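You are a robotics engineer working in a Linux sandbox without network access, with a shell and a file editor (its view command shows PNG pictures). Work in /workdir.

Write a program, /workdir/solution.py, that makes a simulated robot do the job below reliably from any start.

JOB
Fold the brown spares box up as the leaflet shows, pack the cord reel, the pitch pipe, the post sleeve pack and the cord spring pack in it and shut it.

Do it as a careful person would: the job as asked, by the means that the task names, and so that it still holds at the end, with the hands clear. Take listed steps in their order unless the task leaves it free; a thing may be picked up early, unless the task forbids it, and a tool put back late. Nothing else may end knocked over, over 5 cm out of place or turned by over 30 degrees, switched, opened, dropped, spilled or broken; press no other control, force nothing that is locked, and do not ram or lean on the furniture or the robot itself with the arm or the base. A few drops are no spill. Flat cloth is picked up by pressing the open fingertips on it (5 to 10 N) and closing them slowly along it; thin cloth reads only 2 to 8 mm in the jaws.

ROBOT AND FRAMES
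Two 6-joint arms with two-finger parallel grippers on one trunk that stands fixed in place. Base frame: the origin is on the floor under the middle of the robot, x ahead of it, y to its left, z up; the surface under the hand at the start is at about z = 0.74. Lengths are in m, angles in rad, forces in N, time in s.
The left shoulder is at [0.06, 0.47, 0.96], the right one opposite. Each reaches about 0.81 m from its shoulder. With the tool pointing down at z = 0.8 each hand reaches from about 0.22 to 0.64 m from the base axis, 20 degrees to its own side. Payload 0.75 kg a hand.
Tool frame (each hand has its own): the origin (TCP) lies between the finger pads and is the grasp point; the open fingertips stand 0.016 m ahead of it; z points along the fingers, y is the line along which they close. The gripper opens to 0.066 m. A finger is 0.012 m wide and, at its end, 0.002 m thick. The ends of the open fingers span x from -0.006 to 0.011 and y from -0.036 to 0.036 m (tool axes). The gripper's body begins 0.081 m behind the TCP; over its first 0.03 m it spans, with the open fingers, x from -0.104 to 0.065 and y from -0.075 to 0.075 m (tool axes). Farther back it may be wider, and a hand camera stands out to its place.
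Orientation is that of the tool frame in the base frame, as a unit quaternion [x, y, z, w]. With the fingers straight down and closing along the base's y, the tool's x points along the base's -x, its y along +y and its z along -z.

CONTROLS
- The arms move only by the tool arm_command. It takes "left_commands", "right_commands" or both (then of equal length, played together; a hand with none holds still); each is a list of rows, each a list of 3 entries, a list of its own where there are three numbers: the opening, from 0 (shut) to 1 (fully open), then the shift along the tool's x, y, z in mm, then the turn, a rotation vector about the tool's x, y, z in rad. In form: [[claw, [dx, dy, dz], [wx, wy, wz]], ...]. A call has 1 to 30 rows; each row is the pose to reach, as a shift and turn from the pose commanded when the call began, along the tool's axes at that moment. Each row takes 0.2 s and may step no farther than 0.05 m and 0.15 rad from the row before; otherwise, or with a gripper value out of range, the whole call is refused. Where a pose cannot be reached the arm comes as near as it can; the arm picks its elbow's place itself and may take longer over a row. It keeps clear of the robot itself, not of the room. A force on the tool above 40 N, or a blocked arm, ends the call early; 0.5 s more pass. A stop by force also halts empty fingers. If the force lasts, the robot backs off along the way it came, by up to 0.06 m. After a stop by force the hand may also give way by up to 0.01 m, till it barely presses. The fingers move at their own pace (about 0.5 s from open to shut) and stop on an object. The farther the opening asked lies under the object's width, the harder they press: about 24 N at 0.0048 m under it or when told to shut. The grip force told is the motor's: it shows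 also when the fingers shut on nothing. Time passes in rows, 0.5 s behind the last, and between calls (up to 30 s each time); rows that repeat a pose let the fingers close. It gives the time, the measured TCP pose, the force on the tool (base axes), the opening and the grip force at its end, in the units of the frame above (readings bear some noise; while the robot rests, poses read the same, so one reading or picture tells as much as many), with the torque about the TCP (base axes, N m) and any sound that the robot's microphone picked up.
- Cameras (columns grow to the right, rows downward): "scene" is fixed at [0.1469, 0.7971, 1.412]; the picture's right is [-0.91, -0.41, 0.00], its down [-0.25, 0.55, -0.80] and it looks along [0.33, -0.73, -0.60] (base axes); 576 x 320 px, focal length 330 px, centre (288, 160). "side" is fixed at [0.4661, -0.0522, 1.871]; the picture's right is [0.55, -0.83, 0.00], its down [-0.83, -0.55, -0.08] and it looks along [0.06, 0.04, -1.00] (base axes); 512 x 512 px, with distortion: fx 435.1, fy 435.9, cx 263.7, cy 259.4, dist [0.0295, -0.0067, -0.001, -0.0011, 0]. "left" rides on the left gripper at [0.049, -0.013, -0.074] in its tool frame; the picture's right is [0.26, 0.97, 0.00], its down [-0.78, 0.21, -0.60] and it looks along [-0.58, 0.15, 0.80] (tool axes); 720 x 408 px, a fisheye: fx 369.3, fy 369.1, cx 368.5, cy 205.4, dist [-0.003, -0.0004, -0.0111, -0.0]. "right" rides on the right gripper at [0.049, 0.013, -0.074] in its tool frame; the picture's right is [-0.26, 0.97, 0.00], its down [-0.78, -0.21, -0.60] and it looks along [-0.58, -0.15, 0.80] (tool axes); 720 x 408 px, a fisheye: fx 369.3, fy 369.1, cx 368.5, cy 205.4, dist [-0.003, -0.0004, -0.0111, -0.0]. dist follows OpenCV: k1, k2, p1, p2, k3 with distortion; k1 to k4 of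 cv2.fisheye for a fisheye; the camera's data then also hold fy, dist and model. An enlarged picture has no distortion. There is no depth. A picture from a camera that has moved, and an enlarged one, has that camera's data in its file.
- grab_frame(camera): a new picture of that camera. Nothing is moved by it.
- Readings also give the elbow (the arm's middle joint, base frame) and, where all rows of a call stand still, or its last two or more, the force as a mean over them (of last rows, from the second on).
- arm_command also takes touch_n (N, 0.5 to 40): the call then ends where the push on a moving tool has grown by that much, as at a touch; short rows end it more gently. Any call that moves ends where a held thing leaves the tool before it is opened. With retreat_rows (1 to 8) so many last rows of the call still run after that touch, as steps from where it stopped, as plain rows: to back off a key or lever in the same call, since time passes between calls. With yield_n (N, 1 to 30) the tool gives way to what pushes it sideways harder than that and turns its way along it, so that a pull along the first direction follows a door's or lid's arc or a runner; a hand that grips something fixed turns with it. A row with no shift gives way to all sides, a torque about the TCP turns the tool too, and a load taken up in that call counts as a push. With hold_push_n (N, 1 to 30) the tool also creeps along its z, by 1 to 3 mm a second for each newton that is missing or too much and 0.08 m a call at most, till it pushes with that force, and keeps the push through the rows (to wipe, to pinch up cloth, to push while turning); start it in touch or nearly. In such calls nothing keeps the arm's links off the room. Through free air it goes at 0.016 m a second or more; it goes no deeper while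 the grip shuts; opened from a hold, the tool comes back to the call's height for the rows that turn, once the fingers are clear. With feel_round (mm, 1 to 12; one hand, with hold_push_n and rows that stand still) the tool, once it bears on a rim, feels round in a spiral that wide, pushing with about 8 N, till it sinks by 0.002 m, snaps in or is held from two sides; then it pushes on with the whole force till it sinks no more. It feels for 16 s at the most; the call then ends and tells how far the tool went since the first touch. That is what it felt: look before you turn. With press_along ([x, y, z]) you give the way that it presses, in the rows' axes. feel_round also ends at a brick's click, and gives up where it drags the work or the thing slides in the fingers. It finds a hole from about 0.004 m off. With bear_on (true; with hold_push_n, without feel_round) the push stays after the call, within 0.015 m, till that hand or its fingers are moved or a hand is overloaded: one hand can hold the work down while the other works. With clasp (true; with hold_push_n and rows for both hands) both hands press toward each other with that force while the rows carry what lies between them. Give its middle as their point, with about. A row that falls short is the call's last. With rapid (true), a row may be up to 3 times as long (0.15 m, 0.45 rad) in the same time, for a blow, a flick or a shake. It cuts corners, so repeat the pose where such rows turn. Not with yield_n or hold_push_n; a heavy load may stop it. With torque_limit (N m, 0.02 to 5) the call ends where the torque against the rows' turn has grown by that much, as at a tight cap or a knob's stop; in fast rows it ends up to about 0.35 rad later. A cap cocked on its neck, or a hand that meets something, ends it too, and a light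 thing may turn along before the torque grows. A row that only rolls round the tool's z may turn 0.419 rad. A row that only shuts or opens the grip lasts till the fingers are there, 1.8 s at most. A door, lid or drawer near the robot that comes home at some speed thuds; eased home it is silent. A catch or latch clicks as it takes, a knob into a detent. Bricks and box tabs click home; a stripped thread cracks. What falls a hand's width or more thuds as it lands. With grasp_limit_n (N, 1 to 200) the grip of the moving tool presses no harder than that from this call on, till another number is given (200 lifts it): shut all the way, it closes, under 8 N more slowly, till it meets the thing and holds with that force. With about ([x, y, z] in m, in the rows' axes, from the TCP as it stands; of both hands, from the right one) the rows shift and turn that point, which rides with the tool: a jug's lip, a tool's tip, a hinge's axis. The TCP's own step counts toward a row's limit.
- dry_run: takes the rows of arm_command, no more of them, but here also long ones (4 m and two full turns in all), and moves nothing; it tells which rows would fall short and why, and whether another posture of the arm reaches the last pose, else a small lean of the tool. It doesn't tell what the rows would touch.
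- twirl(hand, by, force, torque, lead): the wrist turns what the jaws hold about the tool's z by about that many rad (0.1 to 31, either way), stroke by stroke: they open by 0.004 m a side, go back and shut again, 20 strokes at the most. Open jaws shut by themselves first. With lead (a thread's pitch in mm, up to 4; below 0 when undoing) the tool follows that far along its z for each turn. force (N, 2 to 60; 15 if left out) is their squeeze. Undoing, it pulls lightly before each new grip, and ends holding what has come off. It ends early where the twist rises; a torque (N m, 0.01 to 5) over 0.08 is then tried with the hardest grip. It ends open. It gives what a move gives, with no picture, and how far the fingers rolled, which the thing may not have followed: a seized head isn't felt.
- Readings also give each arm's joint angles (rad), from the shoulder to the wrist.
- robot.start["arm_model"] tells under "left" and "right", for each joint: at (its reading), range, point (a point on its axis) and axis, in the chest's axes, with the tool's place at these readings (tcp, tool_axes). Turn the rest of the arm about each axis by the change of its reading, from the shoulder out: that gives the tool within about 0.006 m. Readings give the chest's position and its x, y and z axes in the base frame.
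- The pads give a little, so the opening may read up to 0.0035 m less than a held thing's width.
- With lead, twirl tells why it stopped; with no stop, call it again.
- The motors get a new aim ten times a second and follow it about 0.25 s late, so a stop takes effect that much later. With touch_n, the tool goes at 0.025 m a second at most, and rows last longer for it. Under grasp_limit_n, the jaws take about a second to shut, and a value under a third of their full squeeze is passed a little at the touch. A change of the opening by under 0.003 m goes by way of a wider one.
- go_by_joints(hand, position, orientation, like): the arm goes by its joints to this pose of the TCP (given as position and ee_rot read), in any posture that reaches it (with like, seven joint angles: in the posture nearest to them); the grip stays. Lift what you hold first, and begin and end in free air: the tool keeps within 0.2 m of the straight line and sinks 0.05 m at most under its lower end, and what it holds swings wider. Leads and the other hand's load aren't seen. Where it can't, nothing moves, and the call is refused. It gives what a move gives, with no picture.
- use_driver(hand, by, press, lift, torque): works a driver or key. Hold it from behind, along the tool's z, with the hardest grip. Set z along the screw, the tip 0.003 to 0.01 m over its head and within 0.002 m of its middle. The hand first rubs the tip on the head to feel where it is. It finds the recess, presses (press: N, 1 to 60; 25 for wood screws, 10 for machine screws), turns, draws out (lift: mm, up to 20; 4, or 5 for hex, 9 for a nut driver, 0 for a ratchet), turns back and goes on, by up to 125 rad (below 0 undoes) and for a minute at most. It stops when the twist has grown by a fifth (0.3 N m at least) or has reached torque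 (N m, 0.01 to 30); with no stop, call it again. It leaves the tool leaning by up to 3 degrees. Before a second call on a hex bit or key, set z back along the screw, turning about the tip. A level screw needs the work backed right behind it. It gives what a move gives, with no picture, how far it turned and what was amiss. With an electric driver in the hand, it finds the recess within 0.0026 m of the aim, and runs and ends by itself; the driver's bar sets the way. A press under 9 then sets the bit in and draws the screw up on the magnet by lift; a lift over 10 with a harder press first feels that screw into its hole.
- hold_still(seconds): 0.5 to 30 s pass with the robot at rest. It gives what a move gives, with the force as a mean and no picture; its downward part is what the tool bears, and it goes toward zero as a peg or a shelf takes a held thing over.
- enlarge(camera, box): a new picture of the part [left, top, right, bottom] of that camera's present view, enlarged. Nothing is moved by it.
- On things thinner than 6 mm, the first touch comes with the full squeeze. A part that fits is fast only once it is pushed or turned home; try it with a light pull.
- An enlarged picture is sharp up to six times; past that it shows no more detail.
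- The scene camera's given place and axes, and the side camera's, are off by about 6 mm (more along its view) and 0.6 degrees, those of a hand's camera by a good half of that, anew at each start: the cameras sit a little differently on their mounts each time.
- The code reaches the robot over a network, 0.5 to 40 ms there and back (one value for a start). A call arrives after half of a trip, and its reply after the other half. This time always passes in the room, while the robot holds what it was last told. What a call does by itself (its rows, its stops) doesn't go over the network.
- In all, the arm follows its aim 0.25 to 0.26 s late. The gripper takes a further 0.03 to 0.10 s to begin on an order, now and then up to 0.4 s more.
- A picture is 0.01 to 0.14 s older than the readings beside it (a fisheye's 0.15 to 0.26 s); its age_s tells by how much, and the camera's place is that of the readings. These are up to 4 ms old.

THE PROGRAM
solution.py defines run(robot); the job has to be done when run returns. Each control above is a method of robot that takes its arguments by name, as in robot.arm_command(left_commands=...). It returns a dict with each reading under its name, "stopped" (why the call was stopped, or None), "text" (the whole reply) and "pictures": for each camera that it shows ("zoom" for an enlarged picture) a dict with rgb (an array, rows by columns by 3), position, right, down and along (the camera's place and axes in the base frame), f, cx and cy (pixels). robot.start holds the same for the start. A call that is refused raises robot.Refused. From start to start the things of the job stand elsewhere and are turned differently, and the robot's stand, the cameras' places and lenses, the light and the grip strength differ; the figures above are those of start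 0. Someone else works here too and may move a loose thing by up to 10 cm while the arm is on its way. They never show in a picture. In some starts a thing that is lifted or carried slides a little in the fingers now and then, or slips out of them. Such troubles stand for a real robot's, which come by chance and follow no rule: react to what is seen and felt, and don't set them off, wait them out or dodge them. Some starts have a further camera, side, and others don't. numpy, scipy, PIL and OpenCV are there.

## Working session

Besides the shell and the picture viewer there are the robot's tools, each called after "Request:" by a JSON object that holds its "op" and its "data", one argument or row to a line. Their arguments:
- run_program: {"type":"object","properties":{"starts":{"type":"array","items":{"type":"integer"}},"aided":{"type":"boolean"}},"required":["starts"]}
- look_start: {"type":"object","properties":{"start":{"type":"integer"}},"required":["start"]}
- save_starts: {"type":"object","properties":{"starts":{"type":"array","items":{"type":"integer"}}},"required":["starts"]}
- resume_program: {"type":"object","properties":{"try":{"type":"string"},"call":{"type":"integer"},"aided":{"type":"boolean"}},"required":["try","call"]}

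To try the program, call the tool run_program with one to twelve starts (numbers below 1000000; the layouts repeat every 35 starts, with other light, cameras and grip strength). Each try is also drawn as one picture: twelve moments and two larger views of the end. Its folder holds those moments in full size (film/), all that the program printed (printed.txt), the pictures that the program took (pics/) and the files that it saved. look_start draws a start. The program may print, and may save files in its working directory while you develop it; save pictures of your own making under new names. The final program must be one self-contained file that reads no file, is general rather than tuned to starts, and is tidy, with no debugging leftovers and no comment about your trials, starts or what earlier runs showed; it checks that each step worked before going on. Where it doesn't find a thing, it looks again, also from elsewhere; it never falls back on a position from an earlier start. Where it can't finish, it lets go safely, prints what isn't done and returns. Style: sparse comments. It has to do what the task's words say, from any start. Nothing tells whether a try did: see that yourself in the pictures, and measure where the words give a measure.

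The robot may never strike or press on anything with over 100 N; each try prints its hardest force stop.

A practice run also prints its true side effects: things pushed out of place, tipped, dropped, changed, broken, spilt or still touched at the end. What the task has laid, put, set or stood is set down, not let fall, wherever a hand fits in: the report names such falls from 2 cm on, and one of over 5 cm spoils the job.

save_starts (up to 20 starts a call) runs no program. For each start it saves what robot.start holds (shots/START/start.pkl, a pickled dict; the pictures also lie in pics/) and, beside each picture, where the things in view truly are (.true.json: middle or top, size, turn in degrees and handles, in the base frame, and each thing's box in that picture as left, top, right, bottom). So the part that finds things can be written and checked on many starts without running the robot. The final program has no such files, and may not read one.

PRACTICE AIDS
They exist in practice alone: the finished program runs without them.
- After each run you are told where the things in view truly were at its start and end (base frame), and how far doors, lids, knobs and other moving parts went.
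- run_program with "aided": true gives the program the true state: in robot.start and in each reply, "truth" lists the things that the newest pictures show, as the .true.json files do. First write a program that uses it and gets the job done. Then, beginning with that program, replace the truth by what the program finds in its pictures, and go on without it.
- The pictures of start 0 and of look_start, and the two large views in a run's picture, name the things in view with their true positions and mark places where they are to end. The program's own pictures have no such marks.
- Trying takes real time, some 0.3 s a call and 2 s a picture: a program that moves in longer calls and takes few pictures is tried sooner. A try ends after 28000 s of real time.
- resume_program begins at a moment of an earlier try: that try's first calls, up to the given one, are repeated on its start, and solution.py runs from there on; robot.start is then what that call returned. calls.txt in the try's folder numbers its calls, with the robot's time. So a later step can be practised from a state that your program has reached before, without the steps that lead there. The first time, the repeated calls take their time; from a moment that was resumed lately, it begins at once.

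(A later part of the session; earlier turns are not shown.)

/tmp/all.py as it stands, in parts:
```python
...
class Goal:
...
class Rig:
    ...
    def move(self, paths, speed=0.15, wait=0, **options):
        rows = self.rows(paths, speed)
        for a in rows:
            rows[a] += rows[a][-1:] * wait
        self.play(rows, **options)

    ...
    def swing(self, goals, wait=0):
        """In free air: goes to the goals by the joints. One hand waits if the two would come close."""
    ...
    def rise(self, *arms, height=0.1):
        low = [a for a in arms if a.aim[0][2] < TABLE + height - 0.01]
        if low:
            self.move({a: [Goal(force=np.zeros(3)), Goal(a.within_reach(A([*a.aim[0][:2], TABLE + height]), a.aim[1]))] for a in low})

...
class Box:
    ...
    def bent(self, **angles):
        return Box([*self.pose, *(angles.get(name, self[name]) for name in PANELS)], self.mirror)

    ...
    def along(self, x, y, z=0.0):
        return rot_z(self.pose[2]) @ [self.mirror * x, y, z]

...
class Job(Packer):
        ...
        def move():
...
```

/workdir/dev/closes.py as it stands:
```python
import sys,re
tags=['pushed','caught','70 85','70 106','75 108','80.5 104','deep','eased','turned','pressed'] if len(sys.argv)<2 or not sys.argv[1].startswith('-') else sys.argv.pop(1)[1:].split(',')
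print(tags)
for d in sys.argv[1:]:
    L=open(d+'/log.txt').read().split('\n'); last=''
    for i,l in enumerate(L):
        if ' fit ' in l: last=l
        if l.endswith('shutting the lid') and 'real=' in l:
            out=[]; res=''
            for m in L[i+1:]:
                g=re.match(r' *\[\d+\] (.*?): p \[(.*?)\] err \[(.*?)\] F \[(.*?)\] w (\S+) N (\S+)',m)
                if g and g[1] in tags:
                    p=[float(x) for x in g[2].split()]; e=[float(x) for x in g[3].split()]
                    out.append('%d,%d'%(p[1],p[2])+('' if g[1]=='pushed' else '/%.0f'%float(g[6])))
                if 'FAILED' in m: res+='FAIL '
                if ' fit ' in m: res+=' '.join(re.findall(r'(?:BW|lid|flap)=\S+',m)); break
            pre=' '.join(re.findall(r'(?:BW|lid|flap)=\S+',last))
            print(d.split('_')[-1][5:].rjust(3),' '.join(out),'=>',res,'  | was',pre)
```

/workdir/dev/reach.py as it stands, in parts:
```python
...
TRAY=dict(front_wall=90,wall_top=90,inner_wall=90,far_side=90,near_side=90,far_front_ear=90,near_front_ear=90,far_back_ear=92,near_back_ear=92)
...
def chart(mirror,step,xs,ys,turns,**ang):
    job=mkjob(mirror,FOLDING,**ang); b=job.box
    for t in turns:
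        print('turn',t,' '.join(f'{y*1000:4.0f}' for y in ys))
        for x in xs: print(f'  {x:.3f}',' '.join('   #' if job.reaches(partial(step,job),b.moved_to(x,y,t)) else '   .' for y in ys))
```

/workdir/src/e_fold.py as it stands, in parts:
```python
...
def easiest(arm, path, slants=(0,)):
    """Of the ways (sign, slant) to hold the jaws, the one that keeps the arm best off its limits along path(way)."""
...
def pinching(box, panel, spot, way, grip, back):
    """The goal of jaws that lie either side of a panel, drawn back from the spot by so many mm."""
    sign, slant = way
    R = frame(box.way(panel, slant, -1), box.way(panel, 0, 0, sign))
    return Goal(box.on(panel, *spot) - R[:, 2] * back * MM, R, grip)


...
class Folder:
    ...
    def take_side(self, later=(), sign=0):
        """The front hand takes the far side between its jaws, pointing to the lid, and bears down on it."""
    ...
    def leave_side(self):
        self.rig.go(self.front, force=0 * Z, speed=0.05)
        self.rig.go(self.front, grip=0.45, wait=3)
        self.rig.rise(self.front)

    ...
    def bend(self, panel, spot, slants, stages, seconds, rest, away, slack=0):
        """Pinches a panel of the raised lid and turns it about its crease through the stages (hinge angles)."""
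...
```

```bash
cd /workdir; ls runs | tail -20; python3 dev/closes.py runs/088_start* 2>&1 | cut -c1-260; cat dev/reach.py | head -50; cat fk.sh
```

```text
081_start1
082_start4
083_start2
084_start2
085_start2
086_start2
087_start2
088_start1
088_start11
088_start12
088_start13
088_start14
088_start15
088_start2
088_start24
088_start3
088_start4
088_start8
088_start9
089_start11
['pushed', 'caught', '70 85', '70 106', '75 108', '80.5 104', 'deep', 'eased', 'turned', 'pressed']
  1 63,65 -65,105/0 -59,97/2 -52,96/4 -55,86/4 -58,72/3 -59,72/3 -61,69/0 -66,64/0 -61,56/0 => BW=53(50) lid=51(55) flap=24(23)   | was BW=39 lid=17(20) flap=54(52)
  1 58,65 -62,105/0 -54,98/0 -53,97/4 -56,85/4 -59,72/3 -60,71/3 -62,69/0 -66,64/0 -62,56/0 => BW=50(52) lid=58(57) flap=88(17)   | was BW=39 lid=54(49) flap=68(62)
  1 61,65 -66,101/1 -54,97/0 -52,95/4 -55,81/5 -58,70/4 -58,70/4 -61,70/0 -64,69/0 -63,56/0 => BW=50(49) lid=54(52) flap=13(24)   | was BW=49 lid=46(47) flap=71(60)
  1 61,64 -64,103/0 -53,99/2 -47,99/3 -50,87/2 -55,72/2 -57,70/1 -63,67/0 -64,69/0 -60,54/0 => BW=86(88) lid=92(92) flap=88(87)   | was BW=48 lid=43(41) flap=74(63)
 11 63,67 -65,103/0 -55,97/1 -54,94/5 -58,83/5 -60,70/4 -60,70/4 -61,70/0 -65,67/0 -62,57/0 => BW=53(50) lid=53(54) flap=21(23)   | was BW=44 lid=12(14) flap=53(54)
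 11 61,65 -62,105/0 -54,99/1 -52,98/4 -54,86/4 -57,73/3 -58,72/3 -63,69/0 -65,64/0 -60,57/0 => BW=52(50) lid=51(54) flap=28(27)   | was BW=51 lid=43(45) flap=65(62)
 11 63,64 -64,103/0 -56,97/1 -54,95/4 -54,92/4 -57,88/3 -58,86/2 -60,81/2 -61,87/0 => FAIL BW=50 lid=53(53) flap=61(62)   | was BW=41 lid=52(51) flap=65(60)
 11 59,65 -67,103/0 -56,97/1 -53,96/4 -57,85/4 -60,72/3 -60,71/2 -63,70/0 -67,66/0 -63,56/0 => BW=54(50) lid=52(55) flap=20(20)   | was BW=51 lid=52(53) flap=65(62)
 13 66,64 -62,99/0 -44,91/0 -36,90/0 -43,79/0 -48,65/0 -48,65/0 -58,64/0 -60,63/0 -57,49/0 => BW=60 lid=-0(20) flap=96(76)   | was BW=43 lid=12(12) flap=50(54)
 13 64,63 -68,101/0 -57,95/1 -51,96/2 -52,83/2 -54,71/2 -54,71/2 -60,68/2 -65,68/0 -63,53/0 => BW=87(88) lid=94(93) flap=88(86)   | was BW=45 lid=20(20) flap=79(77)
 14 62,65 -66,102/0 -55,98/2 -49,97/2 -52,83/2 -56,69/2 -56,69/2 -60,70/1 -63,71/0 -61,54/0 => BW=87(88) lid=93(93) flap=88(87)   | was 
 15 63,64 -65,105/0 -57,97/2 -55,95/5 -56,92/5 -56,95/4 -60,85/3 -62,82/1 -69,61/0 -62,57/0 => BW=53(50) lid=51(54) flap=29(24)   | was BW=44 lid=13(17) flap=54(53)
 15 61,63 -66,102/0 -57,97/1 -51,96/2 -53,88/2 -57,76/1 -59,73/1 -65,67/0 -68,62/0 -63,55/0 => BW=54(49) lid=50(55) flap=8(7)   | was BW=45 lid=48(50) flap=63(61)
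 15 61,65 -65,102/0 -55,96/2 -51,94/3 -53,82/3 -58,69/3 -58,69/3 -62,69/0 -64,69/0 -61,54/0 => BW=87(88) lid=93(93) flap=88(87)   | was BW=48 lid=48(48) flap=61(60)
  2 64,65 => FAIL BW=48 lid=26(28) flap=77(73)   | was BW=45 lid=10(12) flap=54(54)
  2 60,66 -62,103/0 -56,95/1 -51,95/2 -51,86/3 -55,73/2 -55,71/2 -61,69/2 -65,66/0 -62,53/0 => BW=87(88) lid=91(92) flap=88(88)   | was BW=48 lid=26(28) flap=76(73)
 24 62,65 -71,119/0 -46,97/0 -37,96/0 -41,86/0 -47,72/0 -47,71/0 -58,68/0 -60,66/0 -56,53/0 => BW=49(48) lid=32(32) flap=77(76)   | was BW=43 lid=13(13) flap=52(54)
 24 61,65 -66,99/0 -54,97/1 -48,96/2 -51,87/2 -56,73/2 -57,72/1 -63,69/2 -65,63/0 -61,53/0 => BW=88(88) lid=92(93) flap=88(87)   | was BW=51 lid=30(32) flap=79(76)
  3 62,66 -68,101/0 -55,98/2 -50,99/2 -53,87/2 -58,71/1 -58,71/2 -61,71/1 -63,71/1 -61,54/0 => BW=87(88) lid=92(92) flap=88(87)   | was 
  4 61,66 -64,105/0 -58,97/2 -51,96/4 -53,85/3 -56,71/3 -56,71/3 -62,69/0 -63,71/1 -61,55/0 => BW=86(88) lid=90(92) flap=97(88)   | was lid=11(16)
  8 62,64 -65,105/0 -59,97/2 -55,95/5 -57,82/5 -60,68/4 -60,68/4 -63,68/0 -65,69/0 -61,54/0 => BW=86(88) lid=93(93) flap=88(87)   | was BW=42 lid=14(13) flap=55(54)
  9 65,64 -64,102/0 -56,97/1 -52,97/4 -53,81/3 -56,71/2 -56,71/2 -59,70/0 -63,70/0 -61,57/0 => BW=54(50) lid=52(55) flap=18(19)   | was BW=44 lid=13(15) flap=44(53)
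  9 60,67 -65,103/0 -57,98/1 -50,96/3 -54,86/3 -56,74/2 -57,71/2 -63,68/0 -67,64/0 -61,56/0 => BW=43(46) lid=56(54) flap=14(2)   | was BW=44 lid=51(52) flap=67(60)
  9 59,64 -62,105/1 -55,97/2 -49,96/4 -51,83/4 -54,71/3 -54,71/3 -60,70/0 -63,69/0 -61,54/0 => BW=86(88) lid=94(93) flap=88(87)   | was BW=43 lid=49(49) flap=73(63)
import sys; sys.path.insert(0,'/workdir/dev')
import devlib; from devlib import *
OPT['notes']=False
def mkjob(mirror,place,**ang):
    d=pickle.load(open('/workdir/shots/1/start.pkl','rb')); job=Job(Spy(Fake(d))); job.rig.job=job
    b=Box([0.4,0,0 if mirror>0 else np.pi]).moved_to(*place).bent(**ang); job.box=b
    job.rig.swing(job.sights(0)); return job
TRAY=dict(front_wall=90,wall_top=90,inner_wall=90,far_side=90,near_side=90,far_front_ear=90,near_front_ear=90,far_back_ear=92,near_back_ear=92)
def why(job,step):
    rig=job.rig; job.rig=Rehearsal(rig); box=job.box
    try: step(); return 'ok'
    except Failed as f: return str(f)+' @'+[l.line for l in traceback.extract_tb(f.__traceback__)][1][:0]+str([l.lineno for l in traceback.extract_tb(f.__traceback__)][1:])
    finally: job.rig=rig; job.box=box
def chart(mirror,step,xs,ys,turns,**ang):
    job=mkjob(mirror,FOLDING,**ang); b=job.box
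    for t in turns:
        print('turn',t,' '.join(f'{y*1000:4.0f}' for y in ys))
        for x in xs: print(f'  {x:.3f}',' '.join('   #' if job.reaches(partial(step,job),b.moved_to(x,y,t)) else '   .' for y in ys))
cat src/*.py > /tmp/all.py; python3 dev/fakerun.py "$@" 2>&1 | awk '/^\[|^start/{printf "\n%s",$0;next}{printf " |%s",$0}' | sed 's/  */ /g; s/real=[0-9]* //; s/ elbow=[0-9]*//; s/ low=[0-9]*//'; echo
```

```bash
cd /workdir; for n in 1 2 3 4 8 9 11 13 14 15 24; do echo "== $n"; grep -A40 "folding the flap in" runs/088_start$n/log.txt | grep -E "fit |bent|folding the flap" | head -3 | cut -c1-220; grep -B2 -E "raising the back|shutting the lid" runs/088_start$n/log.txt | grep -E "fit |raising|shutting" | tail -n +3 | cut -c1-200; done
```

```text
== 1
[511] t=850 real=1360 folding the flap in
    [518] near: misfit 0.000 shift [-0.2 0.3 -0.1] 11
    [525] bent: p [-35.0 236.0 139.0] err [-0.2 -3.6 -1.6] F [-2.0 5.0 1.0] w 1.8 N 33 
  [656] t=1072 fit [371.1 -15.0 173.7] err [-2.9 -2.0 0.3] NBE=96(91) n=431/490 mis=0.003
[656] t=1072 real=1635 raising the back wall and the lid
  [683] t=1119 fit [368.1 -15.6 173.2] err [-2.9 -1.6 -0.1] BW=39 lid=17(20) flap=54(52) NBE=96(91) n=421/473 mis=0.003
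[683] t=1119 real=1706 shutting the lid
  [826] t=1380 fit [363.7 -32.6 165.0] err [-3.3 -3.6 -0.1] BW=39 lid=54(49) flap=68(62) FWG=109(97) NBE=96(90) NW=94(99) n=341/410 mis=0.004
[826] t=1380 real=2031 shutting the lid
  [913] t=1536 fit [365.6 -33.9 180.2] err [-2.4 -2.9 -0.3] BW=49 lid=46(47) flap=71(60) FWG=113(96) NBE=96(90) NW=96(99) n=309/371 mis=0.005
[913] t=1536 real=2222 shutting the lid
  [976] t=1646 fit [363.7 -36.1 179.8] err [-2.3 -3.1 -0.2] BW=48 lid=43(41) flap=74(63) FWG=93(95) NBE=96(90) NW=117(99) n=361/418 mis=0.004
[976] t=1646 real=2357 shutting the lid
== 2
[617] t=976 real=1539 folding the flap in
    [625] near: misfit 0.000 shift [0.3 -0.0 0.4] 7
    [632] bent: p [-36.0 237.0 141.0] err [-1.5 -0.9 -1.7] F [-1.0 3.0 2.0] w 1.9 N 33 
  [788] t=1229 fit [373.7 -16.0 174.2] err [-6.3 0.0 0.1] NW=105(93) n=526/617 mis=0.003
[788] t=1229 real=1841 raising the back wall and the lid
  [817] t=1277 fit [373.6 -16.2 174.5] err [-6.4 0.8 -0.0] BW=45 lid=10(12) flap=54(54) NW=105(93) n=510/598 mis=0.003
[817] t=1277 real=1898 shutting the lid
  [847] t=1323 fit [387.5 -5.3 171.4] err [-6.5 0.7 -0.0] BW=48 lid=26(28) flap=77(73) FWG=91(93) NW=114(92) n=404/533 mis=0.002
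  [851] t=1329 fit [387.5 -4.8 171.2] err [-6.5 1.2 -0.2] BW=48 lid=26(28) flap=76(73) FWG=91(93) NW=123(92) n=507/637 mis=0.004
[851] t=1329 real=1968 shutting the lid
== 3
[485] t=814 real=1358 folding the flap in
    [493] near: misfit 0.001 shift [0.1 -2.0 -1.8] 3
    [500] bent: p [-33.0 235.0 144.0] err [1.7 -2.4 0.5] F [-0.0 5.0 2.0] w 1.9 N 33 
  [630] t=1039 fit [372.9 -13.2 173.8] err [2.9 -1.2 -0.2] NW=107(94) n=386/495 mis=0.006
[630] t=1039 real=1646 shutting the lid
== 4
[563] t=881 real=1418 folding the flap in
    [568] near: misfit 0.000 shift [-1.0 -0.9 -0.3] 18
    [575] bent: p [-36.0 237.0 140.0] err [-0.5 -2.3 -1.1] F [-3.0 6.0 0.0] w 1.8 N 33 
  [703] t=1093 fit [373.6 -15.2 173.5] err [-0.4 -8.2 -0.6] lid=11(16) NW=101(96) n=419/523 mis=0.005
[703] t=1093 real=1697 shutting the lid
== 8
[463] t=772 real=1241 folding the flap in
    [469] near: misfit 0.000 shift [0.0 -0.5 0.1] 7
    [476] bent: p [-35.0 238.0 141.0] err [0.0 -1.3 -0.4] F [-2.0 6.0 2.0] w 1.8 N 32 
  [606] t=985 fit [369.4 -15.2 172.6] err [-3.6 -0.2 -1.5] flap=69(63) n=391/447 mis=0.005
[606] t=985 real=1519 raising the back wall and the lid
  [634] t=1032 fit [368.0 -14.2 171.6] err [-4.0 -0.2 -1.6] BW=42 lid=14(13) flap=55(54) n=326/413 mis=0.006
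[634] t=1032 real=1587 shutting the lid
== 9
[526] t=866 real=1387 folding the flap in
    [531] near: misfit 0.000 shift [1.1 -1.8 -0.1] 12
    [538] bent: p [-34.0 235.0 142.0] err [0.9 -2.3 -1.6] F [-1.0 3.0 1.0] w 2.3 N 21 
  [677] t=1098 fit [374.3 -15.3 174.8] err [-3.7 -0.3 -0.6]  n=483/584 mis=0.005
[677] t=1098 real=1684 raising the back wall and the lid
  [702] t=1143 fit [373.2 -14.7 175.6] err [-2.8 0.3 0.1] BW=44 lid=13(15) flap=44(53) n=469/570 mis=0.007
[702] t=1143 real=1743 shutting the lid
  [786] t=1286 fit [369.9 -13.4 180.1] err [-4.1 -1.4 -0.5] BW=44 lid=51(52) flap=67(60) FWG=91(96) NW=90(89) n=376/513 mis=0.007
[786] t=1286 real=1921 shutting the lid
  [854] t=1400 fit [365.9 -13.1 179.8] err [-3.1 -1.1 -0.2] BW=43 lid=49(49) flap=73(63) FWG=91(95) NW=89(88) n=444/583 mis=0.004
[854] t=1400 real=2068 shutting the lid
== 11
[507] t=832 real=1350 folding the flap in
    [515] near: misfit 0.003 shift [0.0 -0.6 -0.2] 5
    [522] bent: p [-34.0 237.0 142.0] err [0.9 -2.0 0.5] F [-1.0 5.0 1.0] w 1.8 N 33 
  [650] t=1044 fit [375.6 -11.4 173.3] err [-2.4 -8.4 -1.2] NW=102(95) n=364/421 mis=0.003
[650] t=1044 real=1621 raising the back wall and the lid
  [679] t=1092 fit [374.0 -9.9 173.4] err [-2.0 -8.9 -0.6] BW=44 lid=12(14) flap=53(54) NW=102(95) n=352/403 mis=0.003
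[679] t=1092 real=1691 shutting the lid
  [774] t=1248 fit [373.0 -15.5 180.0] err [-3.0 -10.5 -1.3] BW=51 lid=43(45) flap=65(62) FWG=90(92) NW=88(90) n=361/435 mis=0.008
[774] t=1248 real=1897 shutting the lid
  [924] t=1525 fit [369.1 -13.8 171.8] err [-2.9 -8.8 -0.9] BW=41 lid=52(51) flap=65(60) FWG=105(101) NW=89(91) n=410/453 mis=0.008
[924] t=1525 real=2222 shutting the lid
  [960] t=1580 fit [375.5 5.2 170.5] err [-2.5 -6.8 -1.4] BW=50 lid=53(53) flap=61(62) FWG=121(101) NW=90(91) n=311/383 mis=0.008
  [964] t=1585 fit [375.8 5.2 170.7] err [-2.2 -6.8 -1.3] BW=51 lid=52(53) flap=65(62) FWG=130(101) NW=90(91) n=366/444 mis=0.008
[964] t=1585 real=2295 shutting the lid
    self.repeat('shutting the lid', close, lambda: self.box.lid_turn > 174, LID_PARTS, BENDING, 4, mend)
not done: shutting the lid (it did not stay as it was put) t=1661 real=2386
== 13
[627] t=1000 real=1637 folding the flap in
    [635] near: misfit 0.000 shift [-0.1 -0.3 0.2] 5
    [642] bent: p [-35.0 234.0 143.0] err [0.1 -3.9 0.3] F [-3.0 3.0 1.0] w 2.1 N 23 
  [477] t=681 fit [372.1 -10.7 173.6] err [2.1 5.3 0.2] BW=0(-0) lid=-0(0) flap=1 n=514/598 mis=0.002
[477] t=681 real=1206 raising the back wall and the lid
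  [775] t=1227 fit [376.0 -16.1 174.3] err [2.0 1.9 0.2]  n=289/343 mis=0.003
[775] t=1227 real=1921 raising the back wall and the lid
  [802] t=1274 fit [377.4 -16.9 173.7] err [2.4 2.1 0.3] BW=43 lid=12(12) flap=50(54) n=280/369 mis=0.003
[802] t=1274 real=1978 shutting the lid
  [866] t=1394 fit [373.4 22.2 165.7] err [2.4 3.2 0.4] BW=45 lid=20(20) flap=79(77) FWG=96(97) NW=85(91) n=247/375 mis=0.004
[866] t=1394 real=2139 shutting the lid
== 14
[502] t=823 real=1356 folding the flap in
    [510] near: misfit 0.003 shift [-3.4 -1.1 -1.8] 8
    [517] bent: p [-34.0 237.0 139.0] err [0.9 -4.0 0.4] F [-1.0 5.0 1.0] w 2.2 N 21 
  [647] t=1043 fit [371.5 -13.9 173.7] err [1.5 2.1 0.3]  n=356/406 mis=0.004
[647] t=1043 real=1632 shutting the lid
== 15
[553] t=897 real=1485 folding the flap in
    [561] near: misfit 0.002 shift [-0.0 -0.1 0.9] 11
    [568] bent: p [-35.0 236.0 143.0] err [-0.1 -3.1 1.3] F [-1.0 3.0 0.0] w 2.0 N 33 
  [731] t=1159 fit [371.6 -14.9 173.9] err [-8.4 -2.9 -0.1] lid=8(14) NW=107(99) n=366/476 mis=0.004
[731] t=1159 real=1826 raising the back wall and the lid
  [760] t=1206 fit [371.9 -12.4 174.2] err [-9.1 -3.4 -0.3] BW=44 lid=13(17) flap=54(53) NW=107(98) n=372/461 mis=0.004
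[760] t=1206 real=1894 shutting the lid
  [889] t=1439 fit [372.1 -15.1 180.3] err [-8.9 -3.1 0.3] BW=45 lid=48(50) flap=63(61) FWG=114(100) NW=111(98) n=331/419 mis=0.004
[889] t=1439 real=2168 shutting the lid
  [955] t=1550 fit [373.4 -15.2 180.3] err [-8.6 -3.2 -0.3] BW=48 lid=48(48) flap=61(60) FWG=117(99) NW=120(98) n=332/386 mis=0.005
[955] t=1550 real=2314 shutting the lid
== 24
[568] t=925 real=1468 folding the flap in
    [575] near: misfit 0.007 shift [-0.0 -0.0 -0.3] 3
    [582] bent: p [-34.0 236.0 143.0] err [0.9 -1.9 -0.4] F [-1.0 5.0 1.0] w 1.9 N 33 
  [712] t=1136 fit [375.3 15.0 6.0] err [-3.7 7.0 -0.0]  n=394/492 mis=0.006
[712] t=1136 real=1749 raising the back wall and the lid
  [729] t=1161 fit [375.4 14.4 6.0] err [-3.6 6.4 0.0] BW=34 lid=12(11) flap=64(63) n=353/457 mis=0.004
[729] t=1161 real=1775 raising the back wall and the lid
  [758] t=1212 fit [375.3 14.7 6.2] err [-3.7 6.7 0.2] BW=43 lid=13(13) flap=52(54) n=371/490 mis=0.005
[758] t=1212 real=1841 shutting the lid
  [795] t=1275 fit [378.3 -21.2 12.9] err [-2.7 8.8 0.2] BW=49(48) lid=32(32) flap=77(76) FWG=96(97) NW=88(92) n=323/454 mis=0.004
  [799] t=1284 fit [378.3 -23.5 13.0] err [-2.7 6.5 0.4] BW=51 lid=30(32) flap=79(76) FWG=96(97) NW=90(92) n=353/460 mis=0.004
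[799] t=1284 real=1927 shutting the lid
```

```bash
cd /workdir; cat dev/sub.py; cat > /tmp/t1.py <<'E'
import sys; sys.path.insert(0,'/workdir/dev')
from reach import *
def mk(top,total):
    def step(self):
        wall, lid = self.box['back_wall'], self.box['lid']
        drop = max(0, wall + lid - (total-top))
        stages = [dict(flap=top*f, back_wall=wall - drop * share * 0.1, lid=lid - drop * share * 0.9)
                  for f, share in ((.2, 0.14), (.4, 0.35), (.6, 0.6), (.8, 0.8), (1, 1))]
        self.take_side()
        self.bend('flap', (-35, 316), (0.4, 0.5, 0.25, 0.1), stages, 4, 72, 42, 0.7 * drop)
        self.rig.rise(self.back, height=0.28)
        self.leave_side()
    return step
for top,total in (118,157),(130,163),(130,168):
  for m in 1,-1:
    print(top,total,m)
    chart(m,mk(top,total),[.363,.373,.383],[-.034,-.024,-.014,-.004,.006],[-11,-7,-3],**TRAY,back_wall=43,lid=17,flap=-20,far_wing=95,near_wing=95)
E
time python3 /tmp/t1.py | paste - - - - - - - - - - - - - | sed 's/\t/ | /g; s/   / /g'
```

```text
def sub(f,a,b,n=1):
    f='/workdir/'+f if f[0]!='/' else f
    s=open(f).read(); assert s.count(a)>=1,(f,a); assert n==0 or s.count(a)==1,('many',f,a); open(f,'w').write(s.replace(a,b))
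118 157 1 | turn -11  -34  -24  -14 -4  6 | 0.363  #  #  #  #  # | 0.373  #  #  #  #  # | 0.383  #  #  #  #  # | turn -7  -34  -24  -14 -4  6 | 0.363  #  #  #  #  # | 0.373  #  #  #  #  # | 0.383  #  #  #  #  # | turn -3  -34  -24  -14 -4  6 | 0.363  #  #  #  #  # | 0.373  #  #  #  #  # | 0.383  #  #  #  #  #
118 157 -1 | turn -11  -34  -24  -14 -4  6 | 0.363  #  #  #  #  # | 0.373  #  #  #  #  # | 0.383  #  #  #  #  # | turn -7  -34  -24  -14 -4  6 | 0.363  #  #  #  #  # | 0.373  #  #  #  #  # | 0.383  #  #  #  #  # | turn -3  -34  -24  -14 -4  6 | 0.363  #  #  #  #  # | 0.373  #  #  #  #  # | 0.383  #  #  #  #  #
130 163 1 | turn -11  -34  -24  -14 -4  6 | 0.363  #  #  #  #  # | 0.373  #  #  #  #  # | 0.383  #  #  #  #  # | turn -7  -34  -24  -14 -4  6 | 0.363  #  #  #  #  # | 0.373  #  #  #  #  # | 0.383  #  #  #  #  # | turn -3  -34  -24  -14 -4  6 | 0.363  #  #  #  #  # | 0.373  #  #  #  #  # | 0.383  #  #  #  #  #
130 163 -1 | turn -11  -34  -24  -14 -4  6 | 0.363  #  #  #  #  # | 0.373  #  #  #  #  # | 0.383  #  #  #  #  # | turn -7  -34  -24  -14 -4  6 | 0.363  #  #  #  #  # | 0.373  #  #  #  #  # | 0.383  #  #  #  #  # | turn -3  -34  -24  -14 -4  6 | 0.363  #  #  #  #  # | 0.373  #  #  #  #  # | 0.383  #  #  #  #  #
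130 168 1 | turn -11  -34  -24  -14 -4  6 | 0.363  #  .  .  .  . | 0.373  #  .  .  .  . | 0.383  #  .  .  .  . | turn -7  -34  -24  -14 -4  6 | 0.363  #  #  #  .  . | 0.373  #  #  #  .  . | 0.383  #  #  .  .  . | turn -3  -34  -24  -14 -4  6 | 0.363  #  #  #  #  . | 0.373  #  #  #  #  # | 0.383  #  #  #  #  #
130 168 -1 | turn -11  -34  -24  -14 -4  6 | 0.363  #  .  .  .  . | 0.373  #  .  .  .  . | 0.383  #  .  .  .  . | turn -7  -34  -24  -14 -4  6 | 0.363  #  #  #  .  . | 0.373  #  #  #  .  . | 0.383  #  #  #  #  . | turn -3  -34  -24  -14 -4  6 | 0.363  #  #  #  #  # | 0.373  #  #  #  #  # | 0.383  #  #  #  #  #
real	0m8.823s
user	0m8.786s
sys	0m0.155s
```

```bash
cd /workdir; for n in 1 3 8 11 24; do echo "== $n"; grep -E "fit " runs/088_start$n/log.txt | grep -E "BW=" | head -7 | cut -c1-170; done; sed -n '/shutting the lid/,$p' runs/089_start11/log.txt | cut -c1-220
```

```text
== 1
  [398] t=611 fit [423.5 30.0 180.0] err [-1.5 0.0 0.5] BW=37 lid=18(20) flap=-18(-20) n=502/583 mis=0.002
  [452] t=718 fit [365.5 -15.9 172.6] err [-2.5 -0.9 0.1] BW=38 lid=18(20) flap=-14(-17) FWG=90(90) NW=1(1) n=413/464 mis=0.002
  [486] t=798 fit [366.6 -15.6 172.2] err [-3.4 -1.6 0.1] BW=39 lid=17(20) flap=-12(-17) FWG=89(90) NW=87(88) n=419/474 mis=0.002
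  [511] t=850 fit [365.2 -12.4 172.3] err [-2.8 -1.4 0.2] BW=39 lid=17(20) flap=-12(-16) FWG=89(90) NW=89(91) n=412/466 mis=0.002
  [537] t=900 fit [364.8 -11.5 172.6] err [-3.2 -1.5 0.1] BW=32 lid=14(16) flap=65(63) FWG=90(90) NW=89(91) n=394/454 mis=0.002
  [683] t=1119 fit [368.1 -15.6 173.2] err [-2.9 -1.6 -0.1] BW=39 lid=17(20) flap=54(52) NBE=96(91) n=421/473 mis=0.003
  [722] t=1185 fit [369.8 -14.9 173.8] err [-3.2 -1.9 0.3] BW=53(50) lid=51(55) flap=24(23) FWG=88(90) NW=89(90) n=302/390 mis=0.004
== 3
  [371] t=577 fit [420.1 35.1 180.6] err [2.1 -0.9 -0.1] BW=45 lid=10(13) flap=-19(-18) n=408/498 mis=0.003
  [426] t=682 fit [368.8 -11.4 171.9] err [2.8 -0.4 -0.1] BW=45 lid=10(13) flap=-15(-16) FWG=94(95) NW=-0(1) n=377/465 mis=0.001
  [461] t=761 fit [377.4 -13.2 171.7] err [2.4 -1.2 -0.4] BW=43 lid=10(12) flap=-19(-15) FWG=94(95) NW=88(90) n=426/503 mis=0.003
  [485] t=814 fit [380.1 -14.7 171.5] err [3.1 -0.7 0.0] BW=43 lid=12(13) flap=-18(-15) FWG=94(95) NW=102(94) n=384/476 mis=0.002
  [512] t=866 fit [381.4 -18.2 171.2] err [2.4 -2.2 -0.2] BW=39 lid=9(12) flap=58(62) FWG=93(94) NW=107(94) n=365/459 mis=0.005
  [665] t=1098 fit [375.5 -9.8 174.8] err [2.5 0.2 0.1] BW=87(88) lid=92(92) flap=88(87) FWG=93 NW=109 n=397/561 mis=0.002
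== 8
  [374] t=572 fit [367.5 -15.7 172.4] err [-4.5 0.3 -1.6] BW=44 lid=10(12) flap=-21(-18) n=376/443 mis=0.004
  [405] t=644 fit [363.0 -12.1 170.3] err [-3.0 0.9 -1.2] BW=43 lid=9(12) flap=-14(-14) FWG=88(91) NW=-1(1) n=359/424 mis=0.003
  [428] t=694 fit [360.4 -11.0 168.7] err [-3.6 0.0 -1.3] BW=42 lid=9(13) flap=-4(-14) FWG=90(93) NW=1(1) n=352/398 mis=0.004
  [463] t=772 fit [356.4 -4.9 167.8] err [-3.6 1.1 -1.0] BW=39 lid=13(13) flap=-13(-14) FWG=90(92) NW=99(92) n=338/385 mis=0.003
  [488] t=821 fit [353.2 -6.2 166.7] err [-3.8 -1.2 -1.2] BW=36 lid=8(12) flap=69(63) FWG=90(92) NW=96(92) n=284/350 mis=0.005
  [634] t=1032 fit [368.0 -14.2 171.6] err [-4.0 -0.2 -1.6] BW=42 lid=14(13) flap=55(54) n=326/413 mis=0.006
  [667] t=1091 fit [372.1 -8.6 171.6] err [-3.9 1.4 -1.1] BW=86(88) lid=93(93) flap=88(87) FBE=96(90) FWG=92 NW=97 n=420/588 mis=0.006
== 11
  [412] t=622 fit [376.5 -11.5 173.0] err [-1.5 -6.5 -1.1] BW=43 lid=11(12) flap=-17(-18) n=410/452 mis=0.002
  [448] t=698 fit [374.1 -12.8 172.5] err [-1.9 -7.8 -0.8] BW=42 lid=10(12) flap=-7(-9) FWG=86(87) NW=2(1) n=401/459 mis=0.002
  [472] t=752 fit [371.0 -12.0 171.8] err [-2.0 -7.0 -0.9] BW=41 lid=9(12) flap=-6(-9) FWG=91(92) NW=2(1) n=393/451 mis=0.003
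  [507] t=832 fit [371.5 -10.9 172.3] err [-1.5 -7.9 -1.0] BW=40 lid=13(13) flap=-11(-8) FWG=92(92) NW=102(95) n=393/450 mis=0.002
  [534] t=883 fit [370.3 -13.3 172.3] err [-2.7 -9.3 -1.1] BW=37 lid=10(12) flap=63(63) FWG=94(92) NW=102(95) n=333/389 mis=0.003
  [679] t=1092 fit [374.0 -9.9 173.4] err [-2.0 -8.9 -0.6] BW=44 lid=12(14) flap=53(54) NW=102(95) n=352/403 mis=0.003
  [713] t=1153 fit [375.0 -9.2 173.5] err [-2.0 -10.2 -1.2] BW=53(50) lid=53(54) flap=21(23) FWG=90(92) NW=93(95) n=268/366 mis=0.005
== 24
  [443] t=663 fit [375.3 15.4 6.8] err [-2.7 6.4 0.1] BW=44 lid=11(12) flap=-20(-19) n=377/462 mis=0.003
  [478] t=739 fit [378.5 16.6 6.6] err [-3.5 6.6 0.1] BW=42 lid=10(12) flap=-13(-16) FWG=87(88) NW=5(1) n=432/535 mis=0.003
  [504] t=794 fit [376.4 14.4 8.0] err [-3.6 6.4 0.1] BW=41 lid=11(12) flap=-14(-16) FWG=97(98) NW=5(1) n=436/518 mis=0.003
  [542] t=874 fit [376.3 11.1 7.9] err [-3.7 7.1 0.4] BW=42 lid=11(13) flap=-16(-16) FWG=97(97) NW=86(89) n=402/501 mis=0.002
  [568] t=925 fit [377.6 11.9 7.5] err [-3.4 6.9 0.2] BW=42 lid=12(13) flap=-18(-16) FWG=97(97) NW=87(92) n=423/545 mis=0.004
  [594] t=974 fit [377.6 11.4 7.1] err [-3.4 6.4 -0.2] BW=34 lid=12(11) flap=61(63) FWG=95(97) NW=88(92) n=388/487 mis=0.005
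  [729] t=1161 fit [375.4 14.4 6.0] err [-3.6 6.4 0.0] BW=34 lid=12(11) flap=64(63) n=353/457 mis=0.004
```

```bash
cd /workdir; cat > /tmp/t1.py <<'E'
import sys; sys.path.insert(0,'/workdir/dev')
from reach import *
def mk(w,l,f,x=-35,slants=(0.4,0.5,0.25,0.6)):
    def step(self):
        box,rig,arm=self.box,self.rig,self.back
        wall, lid = self.box['back_wall'], self.box['lid']
        top,total=130,163
        drop = max(0, wall + lid - (total-top))
        stages = [dict(flap=top*f, back_wall=wall - drop * share * 0.1, lid=lid - drop * share * 0.9)
                  for f, share in ((.2, 0.14), (.4, 0.35), (.6, 0.6), (.8, 0.8), (1, 1))]
        stages+=[stages[-2],stages[-3],dict(back_wall=50,lid=15,flap=55),dict(back_wall=w,lid=l,flap=f),dict(back_wall=50,lid=15,flap=60),dict(back_wall=42,lid=12,flap=72)]
        self.take_side()
        shapes=[box.bent(**s) for s in stages]
        holding=lambda b,way,grip=0,back=0: pinching(b,'flap',(x,316),way,grip,back)
        def coming(way):
            ready = holding(box, way, 1, 75)
            return [Goal(ready.p + box.along(0, 0.045, 0.05), ready.R, 1), ready, holding(box, way, 1)]
        way = easiest(arm, lambda way: coming(way) + [holding(b, way) for b in shapes]+[holding(shapes[-1],way,0,42)], slants)
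        rig.swing({arm: coming(way)[0]})
        rig.move({arm: coming(way)[1:]+[holding(b, way) for b in shapes]+[holding(shapes[-1],way,0,42)]})
        self.rig.rise(self.back, height=0.28)
        self.leave_side()
    return step
for a in (70,26,42),(68,22,42),(66,20,42),(62,20,42):
    print(a)
    chart(1,mk(*a),[.363,.373,.383],[-.034,-.024,-.014,-.004,.006],[-11,-7,-3],**TRAY,back_wall=43,lid=17,flap=-20,far_wing=95,near_wing=95)
E
time python3 /tmp/t1.py | paste - - - - - - - - - - - - - | sed 's/\t/ | /g; s/   / /g'
```

```text
(70, 26, 42) | turn -11  -34  -24  -14 -4  6 | 0.363  .  .  .  .  . | 0.373  .  .  .  .  . | 0.383  .  .  .  .  . | turn -7  -34  -24  -14 -4  6 | 0.363  .  .  .  .  . | 0.373  .  .  .  .  . | 0.383  .  .  .  .  . | turn -3  -34  -24  -14 -4  6 | 0.363  .  #  #  .  . | 0.373  .  .  #  .  . | 0.383  .  .  .  .  .
(68, 22, 42) | turn -11  -34  -24  -14 -4  6 | 0.363  .  .  .  .  . | 0.373  .  .  .  .  . | 0.383  .  .  .  .  . | turn -7  -34  -24  -14 -4  6 | 0.363  #  .  .  .  . | 0.373  #  .  .  .  . | 0.383  #  #  .  .  . | turn -3  -34  -24  -14 -4  6 | 0.363  #  #  #  #  . | 0.373  #  #  #  #  . | 0.383  #  #  #  #  .
(66, 20, 42) | turn -11  -34  -24  -14 -4  6 | 0.363  .  .  .  .  . | 0.373  .  .  .  .  . | 0.383  .  .  .  .  . | turn -7  -34  -24  -14 -4  6 | 0.363  #  .  .  .  . | 0.373  #  .  .  .  . | 0.383  #  #  .  .  . | turn -3  -34  -24  -14 -4  6 | 0.363  #  #  #  #  # | 0.373  #  #  #  #  # | 0.383  #  #  #  #  #
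(62, 20, 42) | turn -11  -34  -24  -14 -4  6 | 0.363  .  .  .  .  . | 0.373  .  .  .  .  . | 0.383  .  .  .  .  . | turn -7  -34  -24  -14 -4  6 | 0.363  #  .  .  .  . | 0.373  #  .  .  .  . | 0.383  #  #  .  .  . | turn -3  -34  -24  -14 -4  6 | 0.363  #  #  #  #  # | 0.373  #  #  #  #  # | 0.383  #  #  #  #  #
real	0m6.262s
user	0m6.382s
sys	0m0.083s
```

```bash
cd /workdir; for f in runs/0[5-8]*/log.txt; do grep -A14 "folding the flap in" $f | grep -E "bent:|free:|pinched:|before:" | grep "flap=" | sed "s|^|$(basename $(dirname $f)) |" | cut -c1-200; done | tail -24
```

```text
081_start1     [470] bent: p [-40.0 239.0 136.0] err [-0.0 -3.5 -0.9] F [-2.0 5.0 1.0] w 1.8 N 33 NW=91 BW=23 lid=18 flap=115 d[1.3 0.3 -0.1]
084_start2     [535] before: p [-38.0 232.0 177.0] err [1.6 -0.5 -0.5] F [-6.0 2.0 1.0] w 65.9 N 0 lid=17 flap=-14 NW=81 d[6.8 1.7 -0.4]
084_start2     [540] bent: p [-40.0 236.0 142.0] err [0.5 -2.0 -0.4] F [-1.0 4.0 1.0] w 1.9 N 33 flap=113 NW=81 d[4.8 -1.3 0.3]
087_start2     [555] before: p [-35.0 217.0 187.0] err [0.0 0.6 -1.8] F [-3.0 4.0 0.0] w 65.9 N 0 lid=18 BW=41 flap=-10 d[6.4 0.4 -0.1]
087_start2     [560] bent: p [-35.0 235.0 143.0] err [0.3 -1.7 -1.0] F [-2.0 6.0 3.0] w 1.9 N 33 lid=17 BW=27 flap=112 d[6.4 -0.6 0.5]
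087_start2     [564] free: p [-45.0 176.0 221.0] err [0.6 0.2 -2.4] F [-2.0 9.0 -3.0] w 32.7 N 0 BW=37 flap=61 d[6.4 -0.6 0.5]
```

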